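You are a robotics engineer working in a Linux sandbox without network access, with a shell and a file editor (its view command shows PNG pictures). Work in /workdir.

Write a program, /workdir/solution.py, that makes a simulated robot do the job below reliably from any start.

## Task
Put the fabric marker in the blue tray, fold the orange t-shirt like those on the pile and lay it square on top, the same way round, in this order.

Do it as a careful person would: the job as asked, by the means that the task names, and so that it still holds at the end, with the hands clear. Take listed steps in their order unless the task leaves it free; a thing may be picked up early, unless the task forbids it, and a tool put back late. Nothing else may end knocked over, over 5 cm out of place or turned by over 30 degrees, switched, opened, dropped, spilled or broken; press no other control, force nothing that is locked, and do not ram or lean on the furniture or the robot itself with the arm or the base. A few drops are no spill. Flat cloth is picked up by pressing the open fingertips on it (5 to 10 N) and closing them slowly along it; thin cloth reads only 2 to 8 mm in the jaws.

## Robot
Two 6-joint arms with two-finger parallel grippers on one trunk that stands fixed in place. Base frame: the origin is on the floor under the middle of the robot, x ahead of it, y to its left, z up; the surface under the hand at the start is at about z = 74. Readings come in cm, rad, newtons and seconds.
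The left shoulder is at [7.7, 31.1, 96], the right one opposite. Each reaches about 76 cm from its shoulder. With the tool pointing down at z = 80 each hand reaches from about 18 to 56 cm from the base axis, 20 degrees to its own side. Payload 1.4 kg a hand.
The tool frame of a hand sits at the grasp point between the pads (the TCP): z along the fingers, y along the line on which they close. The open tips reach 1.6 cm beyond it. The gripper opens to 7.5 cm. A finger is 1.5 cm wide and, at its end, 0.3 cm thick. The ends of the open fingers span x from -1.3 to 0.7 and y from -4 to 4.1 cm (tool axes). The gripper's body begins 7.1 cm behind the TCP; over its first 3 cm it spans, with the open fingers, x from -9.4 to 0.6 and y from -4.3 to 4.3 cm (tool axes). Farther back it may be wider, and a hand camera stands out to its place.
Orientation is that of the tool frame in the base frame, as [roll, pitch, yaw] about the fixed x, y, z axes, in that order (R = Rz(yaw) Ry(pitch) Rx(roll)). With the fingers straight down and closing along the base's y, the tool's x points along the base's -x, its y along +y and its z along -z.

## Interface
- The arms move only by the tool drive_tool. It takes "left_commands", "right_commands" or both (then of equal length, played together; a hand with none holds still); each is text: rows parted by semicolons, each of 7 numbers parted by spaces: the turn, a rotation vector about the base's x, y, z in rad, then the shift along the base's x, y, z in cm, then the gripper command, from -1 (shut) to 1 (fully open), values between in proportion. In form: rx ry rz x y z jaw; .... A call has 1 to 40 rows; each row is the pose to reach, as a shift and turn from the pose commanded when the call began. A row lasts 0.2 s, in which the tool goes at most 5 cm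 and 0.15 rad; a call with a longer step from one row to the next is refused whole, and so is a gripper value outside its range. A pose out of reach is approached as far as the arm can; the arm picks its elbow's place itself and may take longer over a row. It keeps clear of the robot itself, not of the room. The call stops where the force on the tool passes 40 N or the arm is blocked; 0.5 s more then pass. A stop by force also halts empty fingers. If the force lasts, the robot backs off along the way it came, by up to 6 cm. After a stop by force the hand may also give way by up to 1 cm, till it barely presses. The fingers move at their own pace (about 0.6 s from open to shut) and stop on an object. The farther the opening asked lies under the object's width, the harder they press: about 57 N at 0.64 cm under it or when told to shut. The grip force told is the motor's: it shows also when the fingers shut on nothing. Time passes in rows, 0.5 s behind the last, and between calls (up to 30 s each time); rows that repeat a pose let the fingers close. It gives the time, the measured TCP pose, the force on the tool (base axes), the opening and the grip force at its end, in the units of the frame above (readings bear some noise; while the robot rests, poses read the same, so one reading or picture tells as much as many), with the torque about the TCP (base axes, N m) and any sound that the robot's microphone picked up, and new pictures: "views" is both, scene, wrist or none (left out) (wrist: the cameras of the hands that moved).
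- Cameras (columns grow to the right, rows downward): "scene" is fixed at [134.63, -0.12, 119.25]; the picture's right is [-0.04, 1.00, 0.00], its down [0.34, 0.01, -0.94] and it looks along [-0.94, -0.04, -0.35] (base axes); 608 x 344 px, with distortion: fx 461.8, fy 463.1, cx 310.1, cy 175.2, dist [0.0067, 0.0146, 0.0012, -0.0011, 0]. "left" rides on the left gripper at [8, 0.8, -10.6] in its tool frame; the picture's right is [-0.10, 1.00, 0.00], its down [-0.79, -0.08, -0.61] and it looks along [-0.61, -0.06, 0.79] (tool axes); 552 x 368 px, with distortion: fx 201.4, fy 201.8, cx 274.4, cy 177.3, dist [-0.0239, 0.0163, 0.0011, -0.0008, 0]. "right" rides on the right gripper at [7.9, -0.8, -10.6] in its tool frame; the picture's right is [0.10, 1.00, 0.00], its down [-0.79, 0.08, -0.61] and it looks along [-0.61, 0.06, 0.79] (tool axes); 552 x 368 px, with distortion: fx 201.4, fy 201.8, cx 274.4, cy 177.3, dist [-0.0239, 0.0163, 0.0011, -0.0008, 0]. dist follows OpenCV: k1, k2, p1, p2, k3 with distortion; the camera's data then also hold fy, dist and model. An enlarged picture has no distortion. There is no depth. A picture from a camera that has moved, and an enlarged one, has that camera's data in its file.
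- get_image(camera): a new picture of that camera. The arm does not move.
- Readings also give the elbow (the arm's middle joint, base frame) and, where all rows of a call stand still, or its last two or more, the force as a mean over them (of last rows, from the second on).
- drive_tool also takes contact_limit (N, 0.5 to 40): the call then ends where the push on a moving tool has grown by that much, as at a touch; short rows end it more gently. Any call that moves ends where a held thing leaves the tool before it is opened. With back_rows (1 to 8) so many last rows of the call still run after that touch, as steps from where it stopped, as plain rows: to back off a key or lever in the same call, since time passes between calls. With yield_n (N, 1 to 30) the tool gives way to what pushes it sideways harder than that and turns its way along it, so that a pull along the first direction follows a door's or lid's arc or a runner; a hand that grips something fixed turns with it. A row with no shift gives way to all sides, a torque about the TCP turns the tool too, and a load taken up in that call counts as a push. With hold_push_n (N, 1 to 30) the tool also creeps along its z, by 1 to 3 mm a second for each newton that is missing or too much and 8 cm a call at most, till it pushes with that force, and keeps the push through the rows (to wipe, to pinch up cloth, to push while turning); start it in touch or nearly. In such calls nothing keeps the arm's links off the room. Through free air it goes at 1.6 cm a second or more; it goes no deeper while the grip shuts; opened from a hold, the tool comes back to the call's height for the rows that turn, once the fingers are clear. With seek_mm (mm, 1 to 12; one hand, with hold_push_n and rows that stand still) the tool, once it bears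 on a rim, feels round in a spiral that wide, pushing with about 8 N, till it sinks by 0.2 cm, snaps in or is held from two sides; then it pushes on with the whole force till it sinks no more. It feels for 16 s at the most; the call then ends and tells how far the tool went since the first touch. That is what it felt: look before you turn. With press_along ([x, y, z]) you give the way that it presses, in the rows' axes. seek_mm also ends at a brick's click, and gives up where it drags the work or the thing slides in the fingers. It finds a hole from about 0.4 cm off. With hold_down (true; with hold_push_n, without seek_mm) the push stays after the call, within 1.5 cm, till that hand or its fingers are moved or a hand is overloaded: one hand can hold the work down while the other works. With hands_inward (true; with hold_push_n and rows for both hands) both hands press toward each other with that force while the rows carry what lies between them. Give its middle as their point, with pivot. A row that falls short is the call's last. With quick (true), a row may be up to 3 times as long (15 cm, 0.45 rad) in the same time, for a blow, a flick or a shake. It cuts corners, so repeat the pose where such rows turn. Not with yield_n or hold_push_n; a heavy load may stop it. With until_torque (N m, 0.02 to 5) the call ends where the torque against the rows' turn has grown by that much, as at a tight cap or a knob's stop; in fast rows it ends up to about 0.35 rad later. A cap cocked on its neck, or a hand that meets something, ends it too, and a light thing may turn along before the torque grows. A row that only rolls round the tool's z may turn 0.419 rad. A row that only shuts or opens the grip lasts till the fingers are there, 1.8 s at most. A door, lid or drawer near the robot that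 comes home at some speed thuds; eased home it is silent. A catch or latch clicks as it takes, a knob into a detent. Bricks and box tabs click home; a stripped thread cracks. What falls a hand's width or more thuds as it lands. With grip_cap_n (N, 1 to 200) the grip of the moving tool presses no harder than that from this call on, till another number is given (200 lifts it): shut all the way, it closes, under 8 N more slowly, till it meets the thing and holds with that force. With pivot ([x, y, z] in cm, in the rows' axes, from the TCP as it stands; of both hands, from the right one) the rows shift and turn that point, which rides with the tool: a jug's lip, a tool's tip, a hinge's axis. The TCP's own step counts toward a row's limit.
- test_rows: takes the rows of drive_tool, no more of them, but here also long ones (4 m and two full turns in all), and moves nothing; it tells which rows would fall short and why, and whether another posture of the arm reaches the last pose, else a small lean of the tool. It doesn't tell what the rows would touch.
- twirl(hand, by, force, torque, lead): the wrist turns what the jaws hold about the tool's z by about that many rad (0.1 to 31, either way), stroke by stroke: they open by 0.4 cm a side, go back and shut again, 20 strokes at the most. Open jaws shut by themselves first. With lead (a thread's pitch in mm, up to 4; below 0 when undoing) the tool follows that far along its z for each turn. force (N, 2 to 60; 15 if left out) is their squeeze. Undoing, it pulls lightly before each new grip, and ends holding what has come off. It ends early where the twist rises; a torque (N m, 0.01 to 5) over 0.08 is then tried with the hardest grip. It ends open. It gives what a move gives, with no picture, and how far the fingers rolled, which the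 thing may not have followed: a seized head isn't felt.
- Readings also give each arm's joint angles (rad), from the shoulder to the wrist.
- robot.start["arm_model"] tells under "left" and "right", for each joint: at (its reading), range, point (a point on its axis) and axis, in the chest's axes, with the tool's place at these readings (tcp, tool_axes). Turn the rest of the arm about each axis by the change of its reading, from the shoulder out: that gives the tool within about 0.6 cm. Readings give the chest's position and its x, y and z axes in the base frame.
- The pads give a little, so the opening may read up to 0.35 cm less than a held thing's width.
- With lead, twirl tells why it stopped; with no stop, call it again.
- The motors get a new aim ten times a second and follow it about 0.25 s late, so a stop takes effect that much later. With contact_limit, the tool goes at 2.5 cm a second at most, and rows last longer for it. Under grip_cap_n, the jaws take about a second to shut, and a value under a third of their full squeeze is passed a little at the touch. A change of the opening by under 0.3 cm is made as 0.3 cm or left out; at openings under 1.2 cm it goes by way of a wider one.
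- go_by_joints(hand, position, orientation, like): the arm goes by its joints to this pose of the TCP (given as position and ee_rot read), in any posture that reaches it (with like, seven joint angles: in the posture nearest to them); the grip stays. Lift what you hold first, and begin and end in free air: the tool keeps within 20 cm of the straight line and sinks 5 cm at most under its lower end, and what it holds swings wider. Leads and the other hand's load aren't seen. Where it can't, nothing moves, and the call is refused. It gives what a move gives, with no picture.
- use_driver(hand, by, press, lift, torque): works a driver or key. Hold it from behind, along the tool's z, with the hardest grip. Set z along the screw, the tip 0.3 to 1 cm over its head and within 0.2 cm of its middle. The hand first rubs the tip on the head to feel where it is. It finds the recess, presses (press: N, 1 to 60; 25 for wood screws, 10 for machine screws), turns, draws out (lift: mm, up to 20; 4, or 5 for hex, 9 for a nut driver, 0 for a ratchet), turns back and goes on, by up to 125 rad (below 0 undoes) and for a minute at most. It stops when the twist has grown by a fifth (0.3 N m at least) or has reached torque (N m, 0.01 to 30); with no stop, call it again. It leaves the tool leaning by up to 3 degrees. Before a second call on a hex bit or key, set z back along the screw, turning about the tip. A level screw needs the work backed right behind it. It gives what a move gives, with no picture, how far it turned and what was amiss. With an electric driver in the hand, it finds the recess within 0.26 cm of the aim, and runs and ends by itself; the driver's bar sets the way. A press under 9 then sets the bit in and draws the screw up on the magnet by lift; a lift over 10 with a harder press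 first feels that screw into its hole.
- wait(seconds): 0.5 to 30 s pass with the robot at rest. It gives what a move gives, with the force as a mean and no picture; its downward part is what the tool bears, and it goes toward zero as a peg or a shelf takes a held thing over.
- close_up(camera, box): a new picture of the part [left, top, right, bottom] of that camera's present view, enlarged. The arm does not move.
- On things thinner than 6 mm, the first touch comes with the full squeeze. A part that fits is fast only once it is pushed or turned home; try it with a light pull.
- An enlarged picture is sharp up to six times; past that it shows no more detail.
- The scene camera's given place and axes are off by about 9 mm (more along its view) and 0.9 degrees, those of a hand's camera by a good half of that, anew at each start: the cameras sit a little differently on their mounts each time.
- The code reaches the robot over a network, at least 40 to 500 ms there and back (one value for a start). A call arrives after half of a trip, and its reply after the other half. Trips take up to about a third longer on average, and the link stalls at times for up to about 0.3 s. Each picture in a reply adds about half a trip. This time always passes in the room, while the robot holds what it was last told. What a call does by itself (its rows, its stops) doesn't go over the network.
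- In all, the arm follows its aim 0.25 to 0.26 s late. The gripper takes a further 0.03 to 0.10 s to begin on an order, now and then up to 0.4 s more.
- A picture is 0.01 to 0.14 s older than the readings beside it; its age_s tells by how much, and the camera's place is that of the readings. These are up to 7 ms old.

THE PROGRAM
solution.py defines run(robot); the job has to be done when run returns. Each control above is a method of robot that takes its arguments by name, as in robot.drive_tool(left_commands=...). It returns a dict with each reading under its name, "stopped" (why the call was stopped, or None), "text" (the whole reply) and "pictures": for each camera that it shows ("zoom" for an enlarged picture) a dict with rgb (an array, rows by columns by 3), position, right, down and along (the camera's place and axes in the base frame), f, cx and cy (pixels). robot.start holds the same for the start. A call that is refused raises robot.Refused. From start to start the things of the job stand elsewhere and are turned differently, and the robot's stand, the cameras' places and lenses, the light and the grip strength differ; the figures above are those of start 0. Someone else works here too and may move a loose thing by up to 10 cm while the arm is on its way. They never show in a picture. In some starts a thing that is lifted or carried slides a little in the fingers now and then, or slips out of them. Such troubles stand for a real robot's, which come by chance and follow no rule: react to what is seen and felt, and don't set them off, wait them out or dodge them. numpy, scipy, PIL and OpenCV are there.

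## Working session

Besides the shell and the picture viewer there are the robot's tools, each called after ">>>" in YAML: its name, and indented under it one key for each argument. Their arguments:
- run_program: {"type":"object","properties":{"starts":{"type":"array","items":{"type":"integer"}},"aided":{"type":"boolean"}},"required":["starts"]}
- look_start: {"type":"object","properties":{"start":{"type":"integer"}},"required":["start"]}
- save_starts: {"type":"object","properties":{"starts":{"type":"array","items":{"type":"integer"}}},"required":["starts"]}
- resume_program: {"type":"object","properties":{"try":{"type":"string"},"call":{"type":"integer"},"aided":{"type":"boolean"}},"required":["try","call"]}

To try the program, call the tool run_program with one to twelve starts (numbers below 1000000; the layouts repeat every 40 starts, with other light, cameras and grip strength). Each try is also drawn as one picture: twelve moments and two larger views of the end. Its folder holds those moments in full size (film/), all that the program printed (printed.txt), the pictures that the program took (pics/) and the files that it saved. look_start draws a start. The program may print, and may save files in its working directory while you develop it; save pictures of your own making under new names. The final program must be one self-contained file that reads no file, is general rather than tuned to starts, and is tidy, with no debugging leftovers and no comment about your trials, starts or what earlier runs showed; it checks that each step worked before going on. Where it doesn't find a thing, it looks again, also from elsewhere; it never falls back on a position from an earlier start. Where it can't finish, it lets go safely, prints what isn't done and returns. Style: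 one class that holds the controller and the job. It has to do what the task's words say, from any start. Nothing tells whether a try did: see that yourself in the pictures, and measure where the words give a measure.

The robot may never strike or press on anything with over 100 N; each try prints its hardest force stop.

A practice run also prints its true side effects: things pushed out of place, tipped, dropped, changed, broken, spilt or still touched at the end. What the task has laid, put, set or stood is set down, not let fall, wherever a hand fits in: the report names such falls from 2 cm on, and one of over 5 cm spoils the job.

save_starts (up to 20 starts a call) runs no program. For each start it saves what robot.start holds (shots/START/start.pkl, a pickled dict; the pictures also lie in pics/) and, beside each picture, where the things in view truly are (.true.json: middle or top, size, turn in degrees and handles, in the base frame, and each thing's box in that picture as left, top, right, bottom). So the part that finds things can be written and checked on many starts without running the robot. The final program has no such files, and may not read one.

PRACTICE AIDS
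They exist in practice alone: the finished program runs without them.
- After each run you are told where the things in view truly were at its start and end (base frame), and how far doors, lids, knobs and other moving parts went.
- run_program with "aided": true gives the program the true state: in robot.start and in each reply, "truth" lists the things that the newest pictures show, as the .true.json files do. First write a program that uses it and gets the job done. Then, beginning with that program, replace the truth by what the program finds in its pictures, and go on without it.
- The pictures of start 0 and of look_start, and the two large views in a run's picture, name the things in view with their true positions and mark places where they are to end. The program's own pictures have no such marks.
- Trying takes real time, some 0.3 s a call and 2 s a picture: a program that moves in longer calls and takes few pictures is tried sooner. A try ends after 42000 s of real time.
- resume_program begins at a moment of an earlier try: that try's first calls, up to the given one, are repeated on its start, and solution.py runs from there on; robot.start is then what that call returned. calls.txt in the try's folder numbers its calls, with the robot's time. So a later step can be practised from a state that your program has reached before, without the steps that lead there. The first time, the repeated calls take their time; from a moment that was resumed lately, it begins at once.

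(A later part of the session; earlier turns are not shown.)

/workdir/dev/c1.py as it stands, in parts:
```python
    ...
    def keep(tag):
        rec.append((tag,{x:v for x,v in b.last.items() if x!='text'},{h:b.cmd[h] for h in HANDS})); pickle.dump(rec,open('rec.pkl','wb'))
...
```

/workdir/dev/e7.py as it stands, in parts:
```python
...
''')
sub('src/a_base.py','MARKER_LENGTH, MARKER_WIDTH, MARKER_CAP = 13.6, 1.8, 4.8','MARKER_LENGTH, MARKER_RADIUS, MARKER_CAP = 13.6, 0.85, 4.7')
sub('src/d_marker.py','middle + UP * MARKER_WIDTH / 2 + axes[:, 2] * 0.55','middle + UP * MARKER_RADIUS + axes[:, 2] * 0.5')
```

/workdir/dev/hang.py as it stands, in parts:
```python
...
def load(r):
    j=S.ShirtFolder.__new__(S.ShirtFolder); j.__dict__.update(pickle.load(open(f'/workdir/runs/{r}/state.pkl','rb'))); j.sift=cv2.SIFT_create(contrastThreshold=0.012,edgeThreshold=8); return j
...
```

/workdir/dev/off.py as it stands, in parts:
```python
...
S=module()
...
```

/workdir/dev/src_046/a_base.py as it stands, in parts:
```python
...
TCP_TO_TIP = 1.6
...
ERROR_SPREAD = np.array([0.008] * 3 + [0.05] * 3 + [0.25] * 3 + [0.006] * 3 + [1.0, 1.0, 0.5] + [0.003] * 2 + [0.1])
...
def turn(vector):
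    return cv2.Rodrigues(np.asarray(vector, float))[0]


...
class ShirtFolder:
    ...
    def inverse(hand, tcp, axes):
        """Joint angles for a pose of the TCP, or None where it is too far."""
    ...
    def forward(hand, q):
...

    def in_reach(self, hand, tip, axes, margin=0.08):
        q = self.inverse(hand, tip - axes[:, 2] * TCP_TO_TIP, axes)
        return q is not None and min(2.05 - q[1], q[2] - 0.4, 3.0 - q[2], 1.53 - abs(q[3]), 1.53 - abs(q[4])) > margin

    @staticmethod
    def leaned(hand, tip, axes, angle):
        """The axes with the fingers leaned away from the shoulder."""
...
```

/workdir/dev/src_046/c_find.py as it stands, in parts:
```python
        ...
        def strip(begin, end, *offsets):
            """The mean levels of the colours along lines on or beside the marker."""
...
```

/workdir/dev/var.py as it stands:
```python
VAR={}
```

```bash
cd /workdir; cp dev/final_047.py solution.py; for s in 243 135 122; do echo == $s; cat runs/051_start$s/out.txt; done
```

```text
== 243
err [-0.2 -0.5 -0.5 -2.6 -0.3 -1.4  0.5  0.2  0.0 -0.2 -0.4 -0.2 -1.9  0.3  0.1  0.2 -5.2 10.0]
hover    age 0.041 q [-22.0  70.0  33.0  56.0  12.0 -19.0] mount [  8.0   0.8 -10.7] d [-0.5  0.4 -1.6] none 
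         age 0.049 q [-22.0  69.0  34.0  56.0  12.0 -19.0] mount [  8.0   0.8 -10.7] d [-0.7  0.4 -1.9] shift [-1.9  0.7 -0.0] turn [-0.3  0.2  0.2] sd [ 0.1  0.2  0.1] 
         age 0.026 q [-22.0  69.0  34.0  56.0  12.0 -19.0] mount [  8.0   0.8 -10.7] d [-0.7  0.4 -1.8] shift [-1.9  0.7 -0.0] turn [-0.3  0.3  0.2] sd [ 0.1  0.2  0.1] 
         age 0.03 q [-22.0  69.0  34.0  56.0  12.0 -19.0] mount [  8.0   0.8 -10.7] d [-0.7  0.4 -1.8] shift [-1.9  0.8 -0.0] turn [-0.3  0.2  0.2] sd [ 0.1  0.1  0.1] 
near     age 0.031 q [-14.0  33.0  95.0  35.0   8.0 -12.0] mount [  8.0   0.9 -10.7] d [-0.7  0.1 -0.9] none 
         age 0.051 q [-14.0  33.0  94.0  36.0   8.0 -12.0] mount [  7.9   0.8 -10.7] d [-0.4  0.0 -0.6] shift [-0.5 -0.1  0.2] turn [-0.3 -0.3  0.0] sd [ 0.1  0.2  0.2] 
hover2   age 0.036 q [-22.0  69.0  31.0  58.0  12.0 -19.0] mount [  8.0   0.8 -10.4] d [ 0.0  0.0  0.0] shift [-1.7  0.6  0.7] turn [-1.0 -1.4  0.1] sd [ 0.1  0.1  0.1] stopped in row 15 (left hand):
         age 0.043 q [-22.0  71.0  30.0  59.0  12.0 -19.0] mount [  8.0   0.8 -10.7] d [-0.3  0.2 -0.9] shift [-2.6  0.9 -0.2] turn [-0.3  0.4  0.1] sd [ 0.1  0.1  0.1] 
flat     age 0.042 q [-19.0  68.0  29.0  71.0   5.0 -18.0] mount [  8.1   0.8 -10.4] d [-0.6  0.0 -1.6] shift [-1.4  0.4  1.3] turn [-1.5 -1.9 -0.0] sd [ 0.2  0.1  0.2] 
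         age 0.023 q [-19.0  68.0  27.0  72.0   5.0 -18.0] mount [  8.0   0.8 -10.7] d [-0.6 -0.0 -1.4] shift [-3.1  0.9 -0.4] turn [-0.2  1.6  0.1] sd [ 0.2  0.2  0.2] 
side     age 0.04 q [  2.0  66.0  31.0  66.0   2.0   2.0] mount [  8.0   0.8 -10.7] d [-0.5 -0.1 -0.6] shift [-2.2 -0.3 -0.4] turn [-0.4  0.6 -0.3] sd [ 0.2  0.1  0.1] 
         age 0.024 q [  2.0  66.0  31.0  66.0   2.0   2.0] mount [  8.0   0.8 -10.7] d [-0.5 -0.1 -0.6] shift [-2.3 -0.3 -0.4] turn [-0.4  0.5 -0.2] sd [ 0.2  0.1  0.1] 
knee     age 0.042 q [-23.0  64.0  32.0  52.0  21.0 -58.0] mount [  7.9   0.8 -10.7] d [-0.0  0.4 -1.0] shift [-1.4  0.7 -0.4] turn [ 0.1  1.1  1.0] sd [ 0.4  0.2  0.3] 
         age 0.039 q [-23.0  64.0  32.0  52.0  21.0 -58.0] mount [  7.9   0.8 -10.7] d [-0.0  0.4 -1.0] shift [-1.5  0.7 -0.4] turn [-0.1  0.9  0.9] sd [ 0.4  0.2  0.3] 
end      age 0.047 q [-12.0  39.0  81.0  46.0  16.0 -46.0] mount [  7.9   0.9 -10.7] d [-0.3 -0.1 -0.2] shift [-3.2  0.1 -0.9] turn [-1.1  3.5  2.8] sd [ 0.6  0.6  0.9] 
         age 0.031 q [-11.0  39.0  81.0  46.0  16.0 -46.0] mount [  7.9   0.8 -10.7] d [-0.0 -0.1  0.0] shift [-0.5 -0.2  0.2] turn [-0.3 -0.4 -0.0] sd [ 0.1  0.1  0.1] 
down     age 0.04 q [-11.0  55.0  43.0  83.0   1.0 -11.0] mount [  8.1   0.8 -10.6] d [ 0.2  0.2 -0.5] shift [-0.8  0.2 -0.1] turn [-0.1  0.2  0.3] sd [ 0.2  0.1  0.1] 
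         age 0.028 q [-11.0  54.0  44.0  83.0   1.0 -11.0] mount [  8.0   0.8 -10.7] d [ 0.1  0.2 -0.6] shift [-0.8  0.2 -0.1] turn [-0.1  0.2  0.3] sd [ 0.2  0.1  0.2] 
high     age 0.04 q [ -6.0  35.0  44.0  82.0   5.0 -43.0] mount [  7.9   0.8 -10.7] d [ 0.2 -0.2 -0.7] shift [-0.2 -0.1 -0.1] turn [-0.5 -0.1 -0.1] sd [ 0.4  0.3  0.2] 
         age 0.037 q [ -6.0  35.0  44.0  82.0   5.0 -43.0] mount [  7.9   0.8 -10.7] d [ 0.2 -0.2 -0.7] shift [-0.2 -0.1 -0.1] turn [-0.5 -0.1 -0.1] sd [ 0.4  0.3  0.2] 
== 135
err [ 0.7 -0.4 -0.1 -1.4  0.3 -2.5  0.7  0.4  0.1 -0.1 -0.1 -0.3 -1.2 -0.1 -0.2  0.3 -5.7 10.0]
hover    age 0.026 q [-22.0  70.0  28.0  58.0  10.0 -15.0] mount [  8.0   0.8 -10.7] d [ 0.1  0.1 -0.2] shift [ 0.6 -0.2  2.2] turn [-1.9 -3.1  0.0] sd [ 0.2  0.1  0.1] 
         age 0.033 q [-22.0  71.0  28.0  58.0  10.0 -16.0] mount [  8.0   0.8 -10.7] d [-0.1  0.2 -0.4] shift [-1.1  0.4 -0.1] turn [-0.1 -0.1  0.1] sd [ 0.1  0.1  0.1] 
         age 0.017 q [-22.0  71.0  28.0  58.0  10.0 -16.0] mount [  8.0   0.8 -10.7] d [-0.1  0.2 -0.4] shift [-1.1  0.4 -0.1] turn [-0.1 -0.1  0.1] sd [ 0.1  0.1  0.1] 
         age 0.02 q [-22.0  70.0  28.0  58.0  10.0 -16.0] mount [  8.0   0.8 -10.7] d [-0.1  0.2 -0.4] shift [-1.1  0.4 -0.1] turn [-0.1 -0.1  0.0] sd [ 0.1  0.1  0.1] 
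near     age 0.042 q [-14.0  32.0  97.0  32.0   7.0  -8.0] mount [  7.9   0.8 -10.7] d [-1.1  0.2 -1.4] shift [-1.2  0.1 -0.7] turn [ 0.5  1.2 -0.1] sd [ 0.1  0.2  0.2] 
         age 0.019 q [-14.0  32.0  96.0  32.0   7.0  -8.0] mount [  8.0   0.8 -10.7] d [-0.8  0.1 -1.2] shift [-0.3 -0.1  0.1] turn [-0.0 -0.3 -0.1] sd [ 0.1  0.1  0.1] 
hover2   age 0.021 q [-22.0  71.0  27.0  60.0  10.0 -15.0] mount [  8.0   0.8 -10.7] d [-0.3  0.4 -0.9] shift [ 0.9 -0.3  2.4] turn [-2.0 -3.2  0.0] sd [ 0.2  0.1  0.2] 
         age 0.035 q [-22.0  71.0  28.0  60.0  10.0 -15.0] mount [  7.9   0.8 -10.7] d [-0.5  0.4 -1.2] shift [-1.1  0.5 -0.2] turn [-0.0  0.0  0.1] sd [ 0.1  0.1  0.1] 
flat     age 0.024 q [-19.0  63.0  35.0  66.0   5.0 -14.0] mount [  7.9   0.8 -10.7] d [-0.1 -0.1 -0.8] shift [-0.9  0.1 -0.2] turn [ 0.0  0.1 -0.1] sd [ 0.1  0.1  0.1] 
         age 0.021 q [-19.0  63.0  34.0  66.0   5.0 -14.0] mount [  8.0   0.8 -10.7] d [ 0.0 -0.2 -0.5] shift [-0.9  0.1 -0.1] turn [-0.0 -0.0 -0.1] sd [ 0.1  0.1  0.1] 
side     age 0.027 q [  1.0  62.0  35.0  62.0   1.0   6.0] mount [  8.0   0.8 -10.7] d [ 0.0 -0.2  0.2] shift [-0.8 -0.2 -0.1] turn [-0.1 -0.0 -0.2] sd [ 0.2  0.1  0.1] 
         age 0.017 q [  1.0  62.0  35.0  62.0   1.0   6.0] mount [  8.0   0.8 -10.7] d [ 0.0 -0.2  0.2] shift [-0.8 -0.2 -0.1] turn [-0.1  0.0 -0.2] sd [ 0.2  0.1  0.1] 
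knee     age 0.033 q [-24.0  62.0  33.0  49.0  21.0 -55.0] mount [  7.9   0.8 -10.7] d [ 0.2  0.2  0.6] shift [-0.4  0.2 -0.1] turn [-0.0 -0.0  0.2] sd [ 0.4  0.2  0.3] 
         age 0.043 q [-24.0  62.0  33.0  49.0  21.0 -55.0] mount [  7.9   0.8 -10.7] d [ 0.2  0.2  0.6] shift [-0.4  0.2 -0.0] turn [-0.1 -0.0  0.2] sd [ 0.4  0.2  0.3] 
end      age 0.021 q [-12.0  41.0  81.0  46.0  15.0 -43.0] mount [  7.8   0.7 -10.7] d [-0.7 -0.1 -1.3] shift [-0.3 -0.2  0.1] turn [-0.2 -0.3 -0.1] sd [ 0.1  0.1  0.1] 
         age 0.021 q [-12.0  41.0  80.0  46.0  15.0 -43.0] mount [  8.0   0.8 -10.7] d [-0.5 -0.1 -1.1] shift [-0.3 -0.2  0.1] turn [-0.1 -0.3 -0.1] sd [ 0.1  0.1  0.1] 
down     age 0.032 q [-11.0  56.0  41.0  84.0  -1.0  -7.0] mount [  8.0   0.8 -10.7] d [ 0.1  0.4 -0.7] shift [-0.4  0.2 -0.2] turn [ 0.1  0.0  0.3] sd [ 0.1  0.1  0.1] 
         age 0.019 q [-11.0  56.0  41.0  84.0  -1.0  -7.0] mount [  8.0   0.8 -10.7] d [ 0.1  0.4 -0.6] shift [-0.4  0.1 -0.2] turn [ 0.1  0.1  0.3] sd [ 0.1  0.1  0.1] 
high     age 0.023 q [ -7.0  37.0  39.0  84.0   5.0 -39.0] mount [  7.9   0.8 -10.7] d [ 0.2 -0.3 -0.8] shift [-0.1 -0.2 -0.1] turn [-0.4 -0.2 -0.3] sd [ 0.3  0.3  0.2] 
         age 0.024 q [ -7.0  37.0  39.0  84.0   5.0 -39.0] mount [  7.9   0.8 -10.7] d [ 0.2 -0.3 -0.8] shift [-0.1 -0.2 -0.1] turn [-0.3 -0.1 -0.2] sd [ 0.3  0.3  0.2] 
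== 122
err [-0.3  0.0  0.0 -0.0  0.2 -0.9  0.8  0.3 -0.1 -0.7 -0.3 -0.1 -0.5  0.1  0.2  0.2 -4.8 10.0]
hover    age 0.023 q [-22.0  66.0  34.0  52.0  10.0 -20.0] mount [  7.9   0.8 -10.6] d [-0.1  0.2  0.6] shift [-0.0 -0.0 -0.0] turn [-0.3 -0.3  0.0] sd [ 0.1  0.1  0.1] 
         age 0.046 q [-22.0  66.0  34.0  52.0  10.0 -20.0] mount [  7.9   0.8 -10.6] d [-0.1  0.2  0.6] shift [-0.0 -0.0 -0.0] turn [-0.3 -0.3 -0.0] sd [ 0.1  0.1  0.1] 
         age 0.032 q [-22.0  66.0  34.0  52.0  10.0 -21.0] mount [  7.9   0.8 -10.6] d [-0.1  0.2  0.6] shift [-0.0 -0.0 -0.0] turn [-0.4 -0.3 -0.1] sd [ 0.1  0.1  0.1] 
         age 0.044 q [-22.0  66.0  34.0  52.0  10.0 -20.0] mount [  7.9   0.8 -10.7] d [-0.1  0.2  0.6] shift [ 0.0 -0.0 -0.0] turn [-0.3 -0.2 -0.0] sd [ 0.1  0.1  0.1] 
near     age 0.016 q [-14.0  31.0  97.0  27.0   7.0 -14.0] mount [  7.9   0.8 -10.7] d [-0.3 -0.1 -0.6] shift [-0.1 -0.2 -0.1] turn [-0.1 -0.2 -0.2] sd [ 0.1  0.1  0.1] 
         age 0.042 q [-14.0  31.0  97.0  27.0   7.0 -14.0] mount [  7.9   0.8 -10.7] d [-0.3 -0.1 -0.6] shift [-0.1 -0.2 -0.1] turn [-0.1 -0.2 -0.2] sd [ 0.1  0.1  0.1] 
hover2   age 0.046 q [-22.0  67.0  32.0  53.0  10.0 -20.0] mount [  7.9   0.8 -10.6] d [ 0.2  0.1  0.7] shift [ 0.0 -0.1 -0.0] turn [-0.3 -0.2  0.0] sd [ 0.1  0.1  0.1] 
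         age 0.046 q [-22.0  67.0  32.0  53.0  10.0 -20.0] mount [  7.9   0.8 -10.6] d [ 0.2  0.1  0.7] shift [ 0.0 -0.0 -0.0] turn [-0.3 -0.2 -0.0] sd [ 0.1  0.1  0.1] 
flat     age 0.032 q [-19.0  65.0  28.0  67.0   4.0 -19.0] mount [  7.9   0.7 -10.7] d [-0.2 -0.0 -0.6] shift [-0.1 -0.3 -0.1] turn [-0.1 -0.1 -0.2] sd [ 0.1  0.1  0.1] 
         age 0.041 q [-19.0  65.0  28.0  66.0   4.0 -19.0] mount [  7.9   0.7 -10.7] d [-0.1 -0.0 -0.4] shift [-0.1 -0.2 -0.1] turn [-0.1 -0.2 -0.2] sd [ 0.1  0.1  0.1] 
side     age 0.04 q [ 2.0 66.0 28.0 63.0 -0.0  1.0] mount [  7.9   0.8 -10.6] d [ 0.2 -0.2  0.6] shift [ 0.0 -0.2 -0.1] turn [ 0.1 -0.2 -0.1] sd [ 0.2  0.1  0.1] 
         age 0.026 q [ 2.0 66.0 28.0 63.0 -0.0  1.0] mount [  7.9   0.8 -10.6] d [ 0.2 -0.2  0.6] shift [ 0.1 -0.2 -0.1] turn [ 0.0 -0.1 -0.2] sd [ 0.1  0.1  0.1] 
knee     age 0.021 q [-23.0  61.0  33.0  47.0  18.0 -58.0] mount [  7.9   0.7 -10.6] d [ 0.0  0.3  0.5] shift [ 0.1 -0.0  0.1] turn [-0.2 -0.4  0.1] sd [ 0.3  0.1  0.2] 
         age 0.033 q [-23.0  61.0  33.0  47.0  18.0 -58.0] mount [  7.9   0.7 -10.6] d [ 0.0  0.2  0.4] shift [ 0.1 -0.0  0.1] turn [-0.2 -0.3  0.0] sd [ 0.2  0.1  0.2] 
end      age 0.048 q [-11.0  40.0  80.0  43.0  14.0 -47.0] mount [  7.9   0.7 -10.6] d [-0.3  0.0 -0.8] shift [-0.1 -0.3 -0.1] turn [-0.0 -0.2 -0.2] sd [ 0.1  0.1  0.1] 
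         age 0.028 q [-11.0  40.0  80.0  43.0  14.0 -47.0] mount [  7.9   0.7 -10.6] d [-0.2  0.1 -0.7] shift [-0.1 -0.3 -0.1] turn [-0.0 -0.1 -0.2] sd [ 0.1  0.1  0.1] 
down     age 0.044 q [-11.0  56.0  40.0  81.0  -1.0 -12.0] mount [  7.9   0.8 -10.7] d [ 0.2  0.3  0.3] shift [ 0.0  0.1 -0.1] turn [ 0.0  0.0  0.2] sd [ 0.1  0.1  0.1] 
         age 0.034 q [-11.0  56.0  40.0  81.0  -1.0 -12.0] mount [  7.9   0.8 -10.7] d [ 0.2  0.3  0.2] shift [ 0.0  0.1 -0.1] turn [ 0.1 -0.1  0.2] sd [ 0.1  0.1  0.1] 
high     age 0.034 q [ -6.0  37.0  39.0  82.0   3.0 -44.0] mount [  7.9   0.7 -10.7] d [ 0.2 -0.4 -0.8] shift [-0.0 -0.2 -0.0] turn [-0.1 -0.2 -0.2] sd [ 0.3  0.3  0.2] 
         age 0.021 q [ -6.0  37.0  39.0  82.0   3.0 -44.0] mount [  7.9   0.7 -10.7] d [ 0.2 -0.4 -0.7] shift [-0.0 -0.2 -0.0] turn [-0.1 -0.2 -0.3] sd [ 0.3  0.3  0.2] 
```

```bash
cd /workdir/dev; export OMP_NUM_THREADS=1 OPENBLAS_NUM_THREADS=1; cat > sw4.py <<'E'
from hang import *
np.set_printoptions(precision=1,suppress=True,linewidth=200,sign=' ',floatmode='fixed')
for s in (243,135,122):
    K=pickle.load(open(f'/workdir/runs/051_start{s}/keep.pkl','rb')); print(s)
    for i,(tag,q,e,c) in enumerate(K):
        if tag.strip() and tag!='survey': last=tag; continue
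        if tag==' ' and i+1<len(K) and K[i+1][0]==' ': continue
        R=S.turn(-S.UP*q[0]); tcp,ax=S.ShirtFolder.forward('left',q)
        print((tag if tag.strip() else last).ljust(7),np.degrees(q).round(),'pitch %4.0f'%np.degrees(np.pi-q[1]-q[2]-q[3]),'shift',R@e[:3],'turn',np.degrees(R@e[3:]))
E
python3 sw4.py
```

```text
243
survey  [15.0  4.0 97.0 72.0 -2.0 15.0] pitch    7 shift [ 1.2  0.3  0.3] turn [-1.5 -8.5  3.7]
survey  [-3.0 31.0 66.0 82.0  0.0 71.0] pitch    1 shift [ 0.9 -0.1  0.4] turn [-1.1 -8.3  4.0]
survey  [-26.0  36.0  58.0  83.0  -2.0  37.0] pitch    3 shift [ 1.1 -1.0  0.2] turn [-0.6 -8.1  3.9]
survey  [-22.0  13.0  95.0  76.0  -6.0 -57.0] pitch   -4 shift [ 1.3 -0.9  0.0] turn [ 0.1 -8.2  3.9]
survey  [ 33.0   7.0  92.0  82.0   1.0  15.0] pitch   -1 shift [ 1.6  0.9 -0.2] turn [-1.2 -8.7  3.7]Traceback (most recent call last):
  File "/workdir/dev/sw4.py", line 9, in <module>
    print((tag if tag.strip() else last).ljust(7),np.degrees(q).round(),'pitch %4.0f'%np.degrees(np.pi-q[1]-q[2]-q[3]),'shift',R@e[:3],'turn',np.degrees(R@e[3:]))
                                   ^^^^
NameError: name 'last' is not defined. Did you mean: 'list'?
```

```bash
cd /workdir/dev; export OMP_NUM_THREADS=1 OPENBLAS_NUM_THREADS=1; sed -i "s/print(s)$/print(s); last='hover'/" sw4.py; python3 sw4.py
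```

```text
243
survey  [15.0  4.0 97.0 72.0 -2.0 15.0] pitch    7 shift [ 1.2  0.3  0.3] turn [-1.5 -8.5  3.7]
survey  [-3.0 31.0 66.0 82.0  0.0 71.0] pitch    1 shift [ 0.9 -0.1  0.4] turn [-1.1 -8.3  4.0]
survey  [-26.0  36.0  58.0  83.0  -2.0  37.0] pitch    3 shift [ 1.1 -1.0  0.2] turn [-0.6 -8.1  3.9]
survey  [-22.0  13.0  95.0  76.0  -6.0 -57.0] pitch   -4 shift [ 1.3 -0.9  0.0] turn [ 0.1 -8.2  3.9]
survey  [ 33.0   7.0  92.0  82.0   1.0  15.0] pitch   -1 shift [ 1.6  0.9 -0.2] turn [-1.2 -8.7  3.7]
hover   [-14.0  33.0  94.0  36.0   8.0 -12.0] pitch   18 shift [ 0.8 -0.9  1.1] turn [-1.9 -9.1  3.4]
hover2  [-22.0  71.0  30.0  59.0  12.0 -19.0] pitch   20 shift [-1.5 -1.0  0.8] turn [-2.1 -8.4  3.4]
flat    [-19.0  68.0  27.0  72.0   5.0 -18.0] pitch   12 shift [-1.9 -1.0  0.2] turn [-1.9 -7.0  3.7]
side    [  2.0  66.0  31.0  66.0   2.0   2.0] pitch   17 shift [-1.1 -0.4  0.5] turn [-2.3 -7.6  3.2]
knee    [-23.0  64.0  32.0  52.0  21.0 -58.0] pitch   32 shift [-0.6 -0.9  1.4] turn [-2.6 -8.0  3.6]
end     [-11.0  39.0  81.0  46.0  16.0 -46.0] pitch   13 shift [ 1.0 -0.9  1.0] turn [-1.6 -9.7  3.4]
down    [-11.0  54.0  44.0  83.0   1.0 -11.0] pitch   -1 shift [ 0.5 -0.5 -0.2] turn [-0.6 -8.3  4.2]
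high    [ -6.0  35.0  44.0  82.0   5.0 -43.0] pitch   19 shift [ 0.8 -0.6  1.2] turn [-2.2 -8.5  3.3]
135
survey  [15.0  4.0 97.0 72.0 -2.0 15.0] pitch    8 shift [ 0.3  0.2  0.2] turn [-0.4 -4.8  7.6]
survey  [-3.0 32.0 65.0 82.0  0.0 71.0] pitch    1 shift [ 0.0  0.3  0.3] turn [ 0.6 -5.0  7.9]
survey  [-26.0  36.0  58.0  83.0  -2.0  37.0] pitch    3 shift [ 0.4 -0.4  0.1] turn [ 1.0 -4.6  7.9]
survey  [-22.0  13.0  95.0  76.0  -5.0 -57.0] pitch   -4 shift [ 1.0 -0.5 -0.1] turn [ 2.0 -4.4  7.6]
survey  [ 32.0   7.0  92.0  82.0   1.0  15.0] pitch   -1 shift [ 0.4  0.5 -0.0] turn [ 0.2 -5.2  7.6]
hover   [-22.0  70.0  28.0  58.0  10.0 -16.0] pitch   23 shift [-0.5 -0.4  0.5] turn [-1.8 -5.8  7.3]
near    [-14.0  32.0  96.0  32.0   7.0  -8.0] pitch   20 shift [ 0.4 -0.5  0.7] turn [-1.4 -5.8  7.4]
hover2  [-22.0  71.0  28.0  60.0  10.0 -15.0] pitch   21 shift [-0.6 -0.4  0.4] turn [-1.5 -5.7  7.5]
flat    [-19.0  63.0  34.0  66.0   5.0 -14.0] pitch   17 shift [-0.2 -0.6  0.4] turn [-1.0 -5.1  7.5]
side    [  1.0  62.0  35.0  62.0   1.0   6.0] pitch   21 shift [-0.4 -0.2  0.5] turn [-2.1 -4.5  7.3]
knee    [-24.0  62.0  33.0  49.0  21.0 -55.0] pitch   36 shift [ 0.2 -0.3  1.1] turn [-3.0 -6.7  6.6]
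end     [-12.0  41.0  80.0  46.0  15.0 -43.0] pitch   13 shift [ 0.7 -0.5  0.6] turn [-0.6 -6.9  7.3]
down    [-11.0  56.0  41.0  84.0  -1.0  -7.0] pitch   -0 shift [ 0.2 -0.2 -0.1] turn [ 1.2 -4.7  8.0]
high    [ -7.0  37.0  39.0  84.0   5.0 -39.0] pitch   20 shift [ 0.5 -0.5  0.7] turn [-1.8 -5.4  7.3]
122
survey  [16.0  4.0 97.0 72.0 -2.0 15.0] pitch    7 shift [-0.7  0.2  0.4] turn [ 0.3 -0.5  2.5]
survey  [-3.0 31.0 66.0 82.0  0.0 71.0] pitch    1 shift [-0.6  0.2  0.4] turn [ 0.3 -0.6  2.7]
survey  [-26.0  36.0  58.0  83.0  -2.0  37.0] pitch    3 shift [-0.6 -0.1  0.3] turn [ 0.7 -0.4  2.7]
survey  [-22.0  13.0  95.0  76.0  -5.0 -57.0] pitch   -4 shift [-0.5 -0.3  0.3] turn [ 1.4 -0.1  2.2]
survey  [ 32.0   8.0  91.0  82.0   1.0  15.0] pitch   -1 shift [-0.4  0.3  0.3] turn [ 0.4 -0.9  2.4]
hover   [-22.0  66.0  34.0  52.0  10.0 -20.0] pitch   28 shift [-0.7 -0.3  0.0] turn [-0.5 -0.5  2.4]
near    [-14.0  31.0  97.0  27.0   7.0 -14.0] pitch   25 shift [-0.7 -0.3  0.1] turn [-0.3 -0.5  2.3]
hover2  [-22.0  67.0  32.0  53.0  10.0 -20.0] pitch   27 shift [-0.6 -0.2  0.1] turn [-0.4 -0.5  2.4]
flat    [-19.0  65.0  28.0  66.0   4.0 -19.0] pitch   20 shift [-0.7 -0.4  0.1] turn [ 0.1 -0.3  2.4]
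side    [ 2.0 66.0 28.0 63.0 -0.0  1.0] pitch   23 shift [-0.7 -0.2  0.1] turn [-0.3 -0.1  2.4]
knee    [-23.0  61.0  33.0  47.0  18.0 -58.0] pitch   39 shift [-0.5 -0.3  0.0] turn [-0.8 -0.5  2.3]
end     [-11.0  40.0  80.0  43.0  14.0 -47.0] pitch   17 shift [-0.6 -0.4  0.2] turn [ 0.1 -0.7  2.4]
down    [-11.0  56.0  40.0  81.0  -1.0 -12.0] pitch    3 shift [-0.5 -0.0  0.2] turn [ 0.9 -0.4  2.7]
high    [ -6.0  37.0  39.0  82.0   3.0 -44.0] pitch   23 shift [-0.7 -0.3  0.3] turn [-0.2 -0.2  2.3]
```

```bash
cd /workdir/dev; export OMP_NUM_THREADS=1 OPENBLAS_NUM_THREADS=1; cat dry.py; cat off.py | head -30; python3 - <<'E'
import pickle,numpy as np
for f in ('errs.pkl','errs15.pkl'):
    e=pickle.load(open(f,'rb')); print(f,type(e),len(e)); 
    k=list(e)[0] if isinstance(e,dict) else 0; print(k,e[k])
E
```

```text
"""kinematic dry run with the truth in place of the pictures"""
import sys,time; sys.path.insert(0,'/workdir/dev')
from off import *
import lib,hem
from scipy.spatial.transform import Rotation as Rot
SH=pickle.load(open('/workdir/dev/errs.pkl','rb'))[0][2]
ALL={}
class Fake:
    def __init__(s,k):
        s.start=pickle.load(open(f'/workdir/shots/{k%40}/start.pkl','rb')); s.k=k; s.r=dict(s.start); s.t=0; s.worst={}; s.tag=''; s.hold={}
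        s.c={h:(np.array(s.r[h+'_position']),Rot.from_euler('xyz',s.r[h+'_ee_rot'])) for h in S.HANDS}
    def note(s,k,v):
        if v<s.worst.get(k,(99,))[0]: s.worst[k]=(round(float(v),1),s.tag)
        key=(k,s.tag+(' '+s.info[0] if 'beam' in k else '')); ALL[key]=min(ALL.get(key,(99,0)),(round(float(v),1),s.k,getattr(s,'info',(0,))[1:]))
    def test_rows(s,**a):
        h=list(a)[0][:-9]; w=np.array(a[h+'_commands'].split(),float); c=hem.beam(h,s.c[h][0]+w[3:6],(Rot.from_rotvec(w[:3])*s.c[h][1]).as_matrix(),(w[6]+1)*3.75)
        return dict(text='ok' if c>0 else 'would fall short')
    def drive_tool(s,**a):
        r=dict(s.r); r['stopped']=None; tr={}; W={}
        for h in S.HANDS:
            if h+'_commands' not in a: continue
            rows=np.array([[float(x) for x in l.split()] for l in a[h+'_commands'].split(';')]); assert len(rows)<=40
            p0,R0=s.c[h]; pp,Rp=p0,R0; tr[h]=[]
            for i,w in enumerate(rows):
                p=p0+w[3:6]; R=Rot.from_rotvec(w[:3])*R0
                assert np.linalg.norm(p-pp)<=5.001 and (R*Rp.inv()).magnitude()<=.1501
                s.note('reach',10*lib.margin(h,p,R.as_matrix())); pp,Rp=p,R; tr[h].append((p,R.as_matrix()))
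            W[h]=(rows[:,6]+1)*3.75; s.c[h]=(p,R); r[h+'_position']=list(p); r[h+'_ee_rot']=list(R.as_euler('xyz')); r[h+'_grip_width']=max(1.7 if 'marker' in s.tag else .6,(w[6]+1)*3.75)
        n=len(rows)
        for i in range(0,n):
            P={h:tr[h][i] if h in tr else (s.c[h][0],s.c[h][1].as_matrix()) for h in S.HANDS}
            sp={h:lib.spheres(h,*P[h]) for h in P}
            s.note('arms',hem.arms(P['left'],P['right']))
            for h in tr:
                s.info=(h[0],int(hem.pfit2.dist(hem.X,P[h][0][None],P[h][1][None],W[h][i:i+1],np.array([S.SIDE[h]]),True).argmin()),np.round(P[h][0]+P[h][1][:,2]*1.6,1).tolist(),np.round(P[h][1][:,2],2).tolist()); s.note('beam',hem.beam(h,*P[h],W[h][i])); e=s.j.error_terms(h,S.ShirtFolder.inverse(h,*P[h]))@s.j.arm_error[h]; p_,R_=P[h][0]+e[:3],S.turn(e[3:])@P[h][1]
                y=sp[h][13:].copy(); y[18:,:3]=(y[18:,:3]-P[h][0])@P[h][1]@R_.T+p_; s.note('cam',(y[-2:,2]-y[-2:,3]).min()-74); s.note('realbeam',hem.beam(h,p_,R_,W[h][i]))
                if 'onto' not in s.tag and 'let_go' not in s.tag:
                    l=abs((y[:,:3]-s.pile['middle'])@S.turn(S.UP*s.pile['angle'])); s.note('pile',(np.linalg.norm(np.maximum(np.c_[l[:,0]-11.5,l[:,1]-9.5,y[:,2]-80.2],0),axis=1)-y[:,3]).min())
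        s.t+=n*.2+.7; r['t']=s.t; s.r=r; return r
def rect(c,a,l,w,z):
    g=S.ShirtFolder.grid((-l/2,l/2,-w/2,w/2),0,4.).reshape(-1,3); return g@S.turn(S.UP*a).T+[c[0],c[1],z]
class Dry(S.ShirtFolder):
    def stow_marker(s,v):
        if not os.environ.get('NOM'): return super().stow_marker(v)
        s.m=(s.tray['middle'],s.tray['angle']); return s.tray
    def move(s,step,push,**p):
        f=sys._getframe(1); n=[]
        while f: n.append(f.f_code.co_name); f=f.f_back
        s.robot.tag='/'.join([x for x in n if x not in('must_move','work','<module>','carry','stow_marker')][:2]); return super().move(step,push,**p)
    def survey(s): (s.rest(*S.HANDS) if os.environ.get('NOM') else s.tour(s.look)); s.shirt=SH; return [1]
    def look(s,h): return 1
    def scene_view(s,*a): return 1
    def still_there(s,*a): return True
    def find_shirt(s,v): return SH
    def find_pile(s,v,b=None): return s.robot.pile
    def find_tray(s,v): return s.tray
    def find_marker(s,v,box=None,floor=74.): return dict(middle=np.r_[s.m[0][:2],floor],angle=s.m[1])
    def set_marker_down(s,h,held): super().set_marker_down(h,held); s.m=held; s.holds.append(np.round(held[1:],1).tolist())
    def find_strip(s,v):
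        a=s.FOLD_ANGLE; p=rect(s.FOLD_PLACE+S.unit(a),a,43,19,74.4); hem=s.FOLD_PLACE-S.unit(a)*20.5
        return dict(points=p,hem=hem,angle=a,u=(p-hem)@S.unit(a),v=(p-hem)@S.unit(a+np.pi/2),length=44,width=19,likeness=1,off_middle=0)
    def pile_fault(s,*a): return None
    def judge_pile(s,*a): return []
if __name__=='__main__':
    exec(open('/workdir/dev/var.py').read()); ks=list(map(int,sys.argv[1:]))
    for k,err,sh,pile in hem.E:
        if ks and k not in ks: continue
        T=truth(k); r=Fake(k); M=T['fabric marker'][0]; Y=T['blue tray'][0]; r.pile=pile; SH.update(sh)
        j=r.j=Dry(r); j.arm_error=err; [j.take_over(h,7.5) for h in S.HANDS]; c=Y.get('top',Y.get('centre')); j.holds=[]
        if hasattr(j,'P'): j.P=dict(j.P,**VAR.get(k,{}))
        j.tray=dict(middle=np.r_[c[:2],74.4],angle=np.radians(Y['yaw']),length=18.6,width=9.2,points=rect(c,np.radians(Y['yaw']),18,9,77)); j.m=(np.array(M['centre']),np.radians(M['yaw']))
        try: j.work([1,2])
        except S.Failed as x: print(k,'FAILED '+str(x)+' '+r.tag)
        if ks: print(k,'t=%.0f'%r.t,j.holds,' '.join('%s %.1f(%s)'%(a,b[0],b[1][:14]) for a,b in r.worst.items()))
    for (a,tag),v in sorted(ALL.items()):
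        if v[0]<dict(reach=.3,arms=2.5,beam=2,realbeam=2,cam=1.5,pile=3)[a]: print(a,tag,v)
"""offline helpers: rebuild a survey from a run's raw.pkl"""
import sys,pickle,cv2,numpy as np,json,glob,types,os
np.set_printoptions(precision=2,suppress=True,linewidth=200)
def module():
    m=types.ModuleType('S'); src=''.join(open(f).read() for f in sorted(glob.glob('/workdir/src/*.py'))); exec(compile(src,'S','exec'),m.__dict__); return m
S=module()
class R: pass
def truth(k):
    o={}
    for f in glob.glob(f'/workdir/shots/{k%40}/pics/*.true.json'):
        d=json.load(open(f)); d=d if isinstance(d,list) else d.get('things',d)
        for t in d: o.setdefault(t['name'],[]).append(t)
    return o
def survey(k,run='014',fresh=False):
    r=R(); r.start=pickle.load(open(f'/workdir/shots/{k%40}/start.pkl','rb')); j=S.ShirtFolder(r)
    c=f'/tmp/sv_{run}_{k}.pkl'
    if os.path.exists(c) and not fresh:
        d,v=pickle.load(open(c,'rb')); j.__dict__.update(d); return j,v
    v,_,_=pickle.load(open(f'/workdir/runs/{run}_start{k}/raw.pkl','rb'))
    for h in S.HANDS: j.find_fingers(h,[x for x in v if x['camera']==h])
    j.make_map(v); pickle.dump(({a:b for a,b in j.__dict__.items() if a not in('robot','sift')},v),open(c,'wb')); return j,v
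KS=[40,43,46,49,52,55,58,61,64,67,70,73]
def show(ims,cols,out='/workdir/pics/a.png'):
    ims=[np.clip(i,0,255).astype(np.uint8) for i in ims]; ims=[np.dstack([i]*3) if i.ndim==2 else i for i in ims]
    h=max(i.shape[0] for i in ims); w=max(i.shape[1] for i in ims)
    ims=[np.pad(i,((0,h-i.shape[0]+2),(0,w-i.shape[1]+2),(0,0))) for i in ims]
    while len(ims)%cols: ims.append(ims[0]*0)
    cv2.imwrite(out,np.vstack([np.hstack(ims[i:i+cols]) for i in range(0,len(ims),cols)])[:,:,::-1])
errs.pkl <class 'list'> 36
0 (21, {'left': array([ 4.10796992e-01,  4.17278203e-03,  5.84744109e-01,  5.22072287e-01,
       -5.93739444e-01,  5.99666289e-01,  7.22678404e-01,  4.32086878e-01,
       -1.58812568e-01, -4.30388567e-02,  1.21344391e+00,  2.63380474e-02,
        9.06511953e-01, -1.97356915e-01, -1.54017552e-01,  1.79848802e-01,
       -4.06856477e+00,  9.94511730e+00]), 'right': array([-0.3829323 , -0.32280457, -0.20061272, -0.83575537, -0.16838886,
        0.53824381,  1.43997367,  0.38743611, -1.19969761, -0.03020832,
       -0.63052599,  0.02367492, -1.13833677, -0.36600997,  0.14277438,
        0.29931306, -4.63307764, 10.21143459])}, {'hem': array([19.62283449, -1.05636479, 74.225     ]), 'angle': np.float64(0.06700000000000017)}, {'points': array([[ 18.19636247, -39.18301538,  78.8       ],
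       [ 18.19636247, -38.93301538,  78.8       ],
       [ 18.19636247, -38.68301538,  78.8       ],
       ...,
       [ 41.19636247, -30.18301538,  78.8       ],
       [ 41.19636247, -29.93301538,  78.8       ],
       [ 41.19636247, -29.68301538,  78.8       ]], shape=(5963, 3)), 'middle': array([ 29.82974244, -34.66188539,  79.6       ]), 'angle': np.float64(-0.0313096347250017), 'length': np.float64(22.061564050135175), 'width': np.float64(17.75970303202122)})
errs15.pkl <class 'list'> 24
0 (0, {'left': array([ 0.70088448,  0.70154563, -0.58292778, -0.52264921, -0.60155087,
       -0.79447103,  1.31552397,  0.38238542, -1.45959878,  0.58987947,
       -0.40882438, -0.13569109,  0.16634543,  0.57363591,  0.28947673]), 'right': array([-0.95024937,  0.21997922,  0.04028856, -0.24552601,  0.42282208,
       -0.07663753,  1.17064504,  0.51391902, -2.89738271,  0.26798907,
       -1.02476793, -0.06347023,  0.33572953, -0.19959757, -0.74623023])}, {'hem': array([20.22981757, -0.48691056, 74.225     ]), 'angle': np.float64(0.06400000000000006)}, {'points': array([[ 19.29848967, -31.60351929,  79.        ],
       [ 19.29848967, -31.35351929,  79.        ],
       [ 19.29848967, -31.10351929,  79.        ],
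       ...,
       [ 41.29848967, -36.85351929,  79.        ],
       [ 41.29848967, -36.60351929,  79.        ],
       [ 41.29848967, -36.35351929,  79.        ]], shape=(6025, 3)), 'middle': array([ 30.09505995, -32.5704416 ,  79.8       ]), 'angle': np.float64(0.03563540764137274), 'length': np.float64(21.546140982140578), 'width': np.float64(18.29744749170002)})
```

```bash
cd /workdir/dev; export OMP_NUM_THREADS=1 OPENBLAS_NUM_THREADS=1; cat > pe.py <<'E'
from hang import *
import glob,os,collections
T=collections.defaultdict(list)
for d in sorted(glob.glob('/workdir/runs/0[2-5]*/state.pkl')):
    r=d.split('/')[3]
    try: k=pickle.load(open(d,'rb'))
    except Exception: continue
    if 'arm_error' in k and len(k['arm_error']['left'])==18:
        T[int(r.split('start')[1])%40].append([np.degrees(k['arm_error'][h][3]*.05) for h in S.HANDS])
for l in sorted(T): print(l,len(T[l]),np.round(np.mean(T[l],0),1),np.round(np.std(T[l],0),1))
E
python3 pe.py
```

```text
0 2 [-1.3 -0.5] [0.  0.1]
1 1 [ 1.8 -1. ] [0. 0.]
2 3 [-0.2  1.4] [0. 0.]
3 6 [-7.7 -0.2] [0.1 0.1]
4 2 [-0.1 -0.9] [0.1 0.1]
5 1 [ 0.3 -3.8] [0. 0.]
6 1 [2.2 1.8] [0. 0.]
7 4 [3.9 5.4] [0.1 0.1]
8 1 [1.3 2.3] [0. 0.]
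9 2 [ 3.4 -5.1] [0.1 0.1]
10 1 [1.  1.7] [0. 0.]
11 1 [-0.7  1.5] [0. 0.]
12 2 [1.6 1.8] [0.  0.1]
13 3 [2.7 4.5] [0.  0.1]
14 5 [-0.6 -0.2] [0.1 0.1]
15 5 [-4.4 -2.8] [0.1 0.1]
16 4 [ 0.2 -3.8] [0.1 0.1]
17 4 [5.2 1.6] [0. 0.]
18 6 [0.2 3.4] [0.  0.1]
19 2 [0.7 0.2] [0.  0.1]
20 2 [1.5 3.1] [0.  0.2]
21 3 [ 1.4 -2.4] [0.1 0.1]
22 3 [1.6 2.4] [0.  0.1]
23 2 [3.  1.9] [0. 0.]
25 2 [-2.   1.8] [0. 0.]
26 4 [-0.5 -0.2] [0.  0.1]
27 1 [2.4 0. ] [0. 0.]
28 2 [1.4 1.5] [0.  0.1]
29 1 [0.4 2.8] [0. 0.]
31 3 [ 1.2 -4.1] [0. 0.]
33 1 [ 1.7 -2.6] [0. 0.]
35 1 [1.2 1.9] [0. 0.]
37 2 [-1.8  0.6] [0. 0.]
```

```bash
cd /workdir; python3 - <<'E'
p='src/a_base.py'; s=open(p).read()
a='''    def in_reach(self, hand, tip, axes, margin=0.08):
        q = self.inverse(hand, tip - axes[:, 2] * TCP_TO_TIP, axes)
        return q is not None and min(2.05 - q[1], q[2] - 0.4, 3.0 - q[2], 1.53 - abs(q[3]), 1.53 - abs(q[4])) > margin
'''
b='''    def in_reach(self, hand, tip, axes, margin=0.08):
        """An arm whose wrist leans farther out than it reads is not to be trusted near full stretch."""
        q = self.inverse(hand, tip - axes[:, 2] * TCP_TO_TIP, axes)
        bend = 0.4 + 3 * max(0, -self.arm_error[hand][3] * ERROR_SPREAD[3])
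        return q is not None and min(2.05 - q[1], q[2] - bend, 3.0 - q[2], 1.53 - abs(q[3]), 1.53 - abs(q[4])) > margin
'''
assert a in s; open(p,'w').write(s.replace(a,b))
E
cd dev; export OMP_NUM_THREADS=1 OPENBLAS_NUM_THREADS=1; cat var.py | head; (time python3 dry.py) 2>&1 | cut -c1-200 | tail -40
```

```text
VAR={}
Traceback (most recent call last):
  File "/workdir/dev/dry.py", line 72, in <module>
    try: j.work([1,2])
         ~~~~~~^^^^^^^
  File "S", line 1397, in work
  File "/workdir/dev/dry.py", line 44, in stow_marker
    if not os.environ.get('NOM'): return super().stow_marker(v)
                                         ~~~~~~~~~~~~~~~~~~~^^^
  File "S", line 1127, in stow_marker
  File "S", line 949, in search
  File "S", line 1127, in <lambda>
  File "S", line 995, in locate_marker
  File "S", line 990, in lies_on
KeyError: 'points'

real	0m1.994s
user	0m1.800s
sys	0m0.085s
```

```bash
cd /workdir/dev; export OMP_NUM_THREADS=1 OPENBLAS_NUM_THREADS=1; cat hem.py | head -40; python3 - <<'E'
from hang import *
import glob
E={}
for d in sorted(glob.glob('/workdir/runs/0[2-5]*/state.pkl')):
    r=d.split('/')[3]
    try: k=pickle.load(open(d,'rb'))
    except Exception: continue
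    if 'arm_error' in k and len(k['arm_error']['left'])==18 and k.get('pile') and k.get('shirt'):
        E[int(r.split('start')[1])%40]=(int(r.split('start')[1])%40,k['arm_error'],k['shirt'],k['pile'])
print(sorted(E)); pickle.dump([E[k] for k in sorted(E)],open('errs2.pkl','wb'))
E
```

```text
import sys; sys.path.insert(0,'/workdir/dev')
from off import *
import lib,pfit2
X=np.load('/workdir/dev/body.npy'); E=pickle.load(open('/workdir/dev/errs.pkl','rb'))
def beam(h,p,R,w): return pfit2.dist(X,np.array([p]),np.array([R]),np.array([w]),np.array([S.SIDE[h]]))[0]
import pfit3
XA=np.load('/workdir/dev/arms.npy')
def arms(L,R): return pfit3.dist(XA,pfit3.stack([pfit3.pack('left',*L)]),pfit3.stack([pfit3.pack('right',*R)]))[0]
def motor(j,h,tip,ax,push):
    q,lean,_=j.motor_pose(h,tip,ax); q=q-push*j.jacobian(h,q)[2]/S.STIFFNESS; return j.forward(h,q),lean
if __name__=='__main__':
  r=R(); r.start=pickle.load(open('/workdir/shots/0/start.pkl','rb')); j=S.ShirtFolder(r)
  for u,yaw,pit in[(2.5,-.3,-.5),(2.5,-.4,-.5),(2.5,-.4,-.55),(3,-.4,-.5),(3,-.5,-.5),(3.5,-.4,-.45),(3.5,-.5,-.45),(2.5,-.5,-.55),(2.2,-.4,-.55)]:
    o=[]
    for k,err,sh,_ in E:
        j.arm_error=err; al,ac=S.unit(sh['angle']),S.unit(sh['angle']+np.pi/2); g=sh['hem']+ac*8.4+S.UP*.2
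        (rp,l1),(lp,l2)=motor(j,'right',g+al*u+S.UP*(1.3*np.sin(-pit)-.3),S.tool(sh['angle']+yaw,pit),9.5),motor(j,'left',g+al*40.5,S.tool(sh['angle'],.42),9.5)
        r2,l3=motor(j,'right',g+al*u+S.UP*2,S.tool(sh['angle']+yaw,pit),0); l4=motor(j,'left',g+al*40.5+S.UP*2,S.tool(sh['angle'],.42),0)[0]
        o.append([beam('right',*rp,3.9),beam('right',*r2,3.9),arms(lp,rp),arms(l4,r2),arms(lp,r2),-l1,-l2,-l3])
    print(u,yaw,pit,np.min(o,0),np.median(o,0)[:5])
[0, 1, 2, 3, 4, 5, 6, 7, 8, 9, 10, 11, 12, 13, 14, 15, 16, 17, 18, 19, 20, 21, 22, 23, 25, 26, 27, 28, 29, 31, 33, 35, 37]
```

```bash
cd /workdir/dev; export OMP_NUM_THREADS=1 OPENBLAS_NUM_THREADS=1; sed -i "s#E=pickle.load(open('/workdir/dev/errs.pkl','rb'))#E=pickle.load(open('/workdir/dev/errs2.pkl','rb'))#" hem.py; (time python3 dry.py) 2>&1 | cut -c1-200 | tail -40; python3 dry.py 3 15 9 31 | cut -c1-250 | head -5
```

```text
beam fold_onto_pile/fold_shirt l (1.7, 4, (13, [19.6, -31.4, 82.8], [-0.06, -0.67, -0.74]))
beam fold_onto_pile/fold_shirt r (1.5, 13, (12, [19.6, -39.0, 81.6], [-0.01, 0.35, -0.94]))
beam fold_sides/fold_shirt r (1.0, 7, (0, [25.4, -2.8, 74.0], [-0.0, -0.23, -0.97]))
beam let_go/fold_onto_pile l (1.6, 4, (13, [20.5, -31.2, 82.6], [-0.07, -0.66, -0.75]))
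beam let_go/fold_sides r (1.4, 7, (0, [24.7, -2.6, 74.4], [-0.02, -0.24, -0.97]))
beam pinch/grip_fold_line r (1.7, 8, (0, [21.1, 6.4, 71.8], [-0.38, 0.12, -0.92]))
beam press/pinch r (1.1, 13, (0, [20.5, 6.4, 71.2], [-0.37, 0.15, -0.92]))
cam press/pinch (1.1, 3, (0, [56.4, 12.4, 68.4], [0.32, 0.08, -0.94]))
realbeam fold_onto_pile/fold_shirt l (1.3, 4, (13, [19.6, -31.4, 82.8], [-0.06, -0.67, -0.74]))
realbeam fold_onto_pile/fold_shirt r (1.4, 23, (12, [20.4, -40.9, 81.6], [0.01, 0.36, -0.93]))
realbeam let_go/fold_onto_pile l (1.2, 4, (13, [20.5, -31.2, 82.6], [-0.07, -0.66, -0.75]))
realbeam let_go/fold_onto_pile r (1.7, 23, (12, [21.4, -40.9, 82.0], [0.01, 0.37, -0.93]))
realbeam press/pinch r (1.5, 22, (0, [21.0, 5.3, 71.5], [-0.39, 0.13, -0.91]))

real	4m26.060s
user	4m25.684s
sys	0m0.191s
3 t=175 [[1.2, 0.0, 0.0], [-1.2, 0.5, 0.0]] reach 0.8(look_at_pile) arms 5.9(grip_fold_line) beam 2.2(pick_marker/br) cam 1.1(press/pinch) realbeam 2.3(fold_sides/fol) pile 8.0(fold_sides/fol)
9 t=177 [[1.2, 0.0, 0.0], [-1.4, 0.6, 0.1]] reach 0.7(fold_sides/fol) arms 2.9(press/pinch) beam 2.9(fold_onto_pile) cam 1.5(press/pinch) realbeam 2.3(fold_sides/fol) pile 8.4(carry_marker/b)
15 t=174 [[1.2, 0.0, 0.0], [1.1, 0.5, -0.1]] reach 0.8(look_at_pile) arms 5.7(pinch/grip_fol) beam 3.2(fold_sides/fol) cam 1.3(press/pinch) realbeam 2.3(fold_sides/fol) pile 4.0(carry_marker/b)
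31 t=181 [[1.2, 0.0, 0.0], [-1.7, 0.6, 0.3]] reach 0.7(fold_sides/fol) arms 3.9(press/pinch) beam 3.5(fold_sides/fol) cam 1.5(press/pinch) realbeam 2.4(fold_sides/fol) pile 8.9(carry_marker/b)
cam press/pinch (1.1, 3, (0, [56.4, 12.4, 68.4], [0.32, 0.08, -0.94]))
```

```bash
cd /workdir; cat src/[a-e]*.py dev/d_stat.py > solution.py
```

```text
(no output)
```

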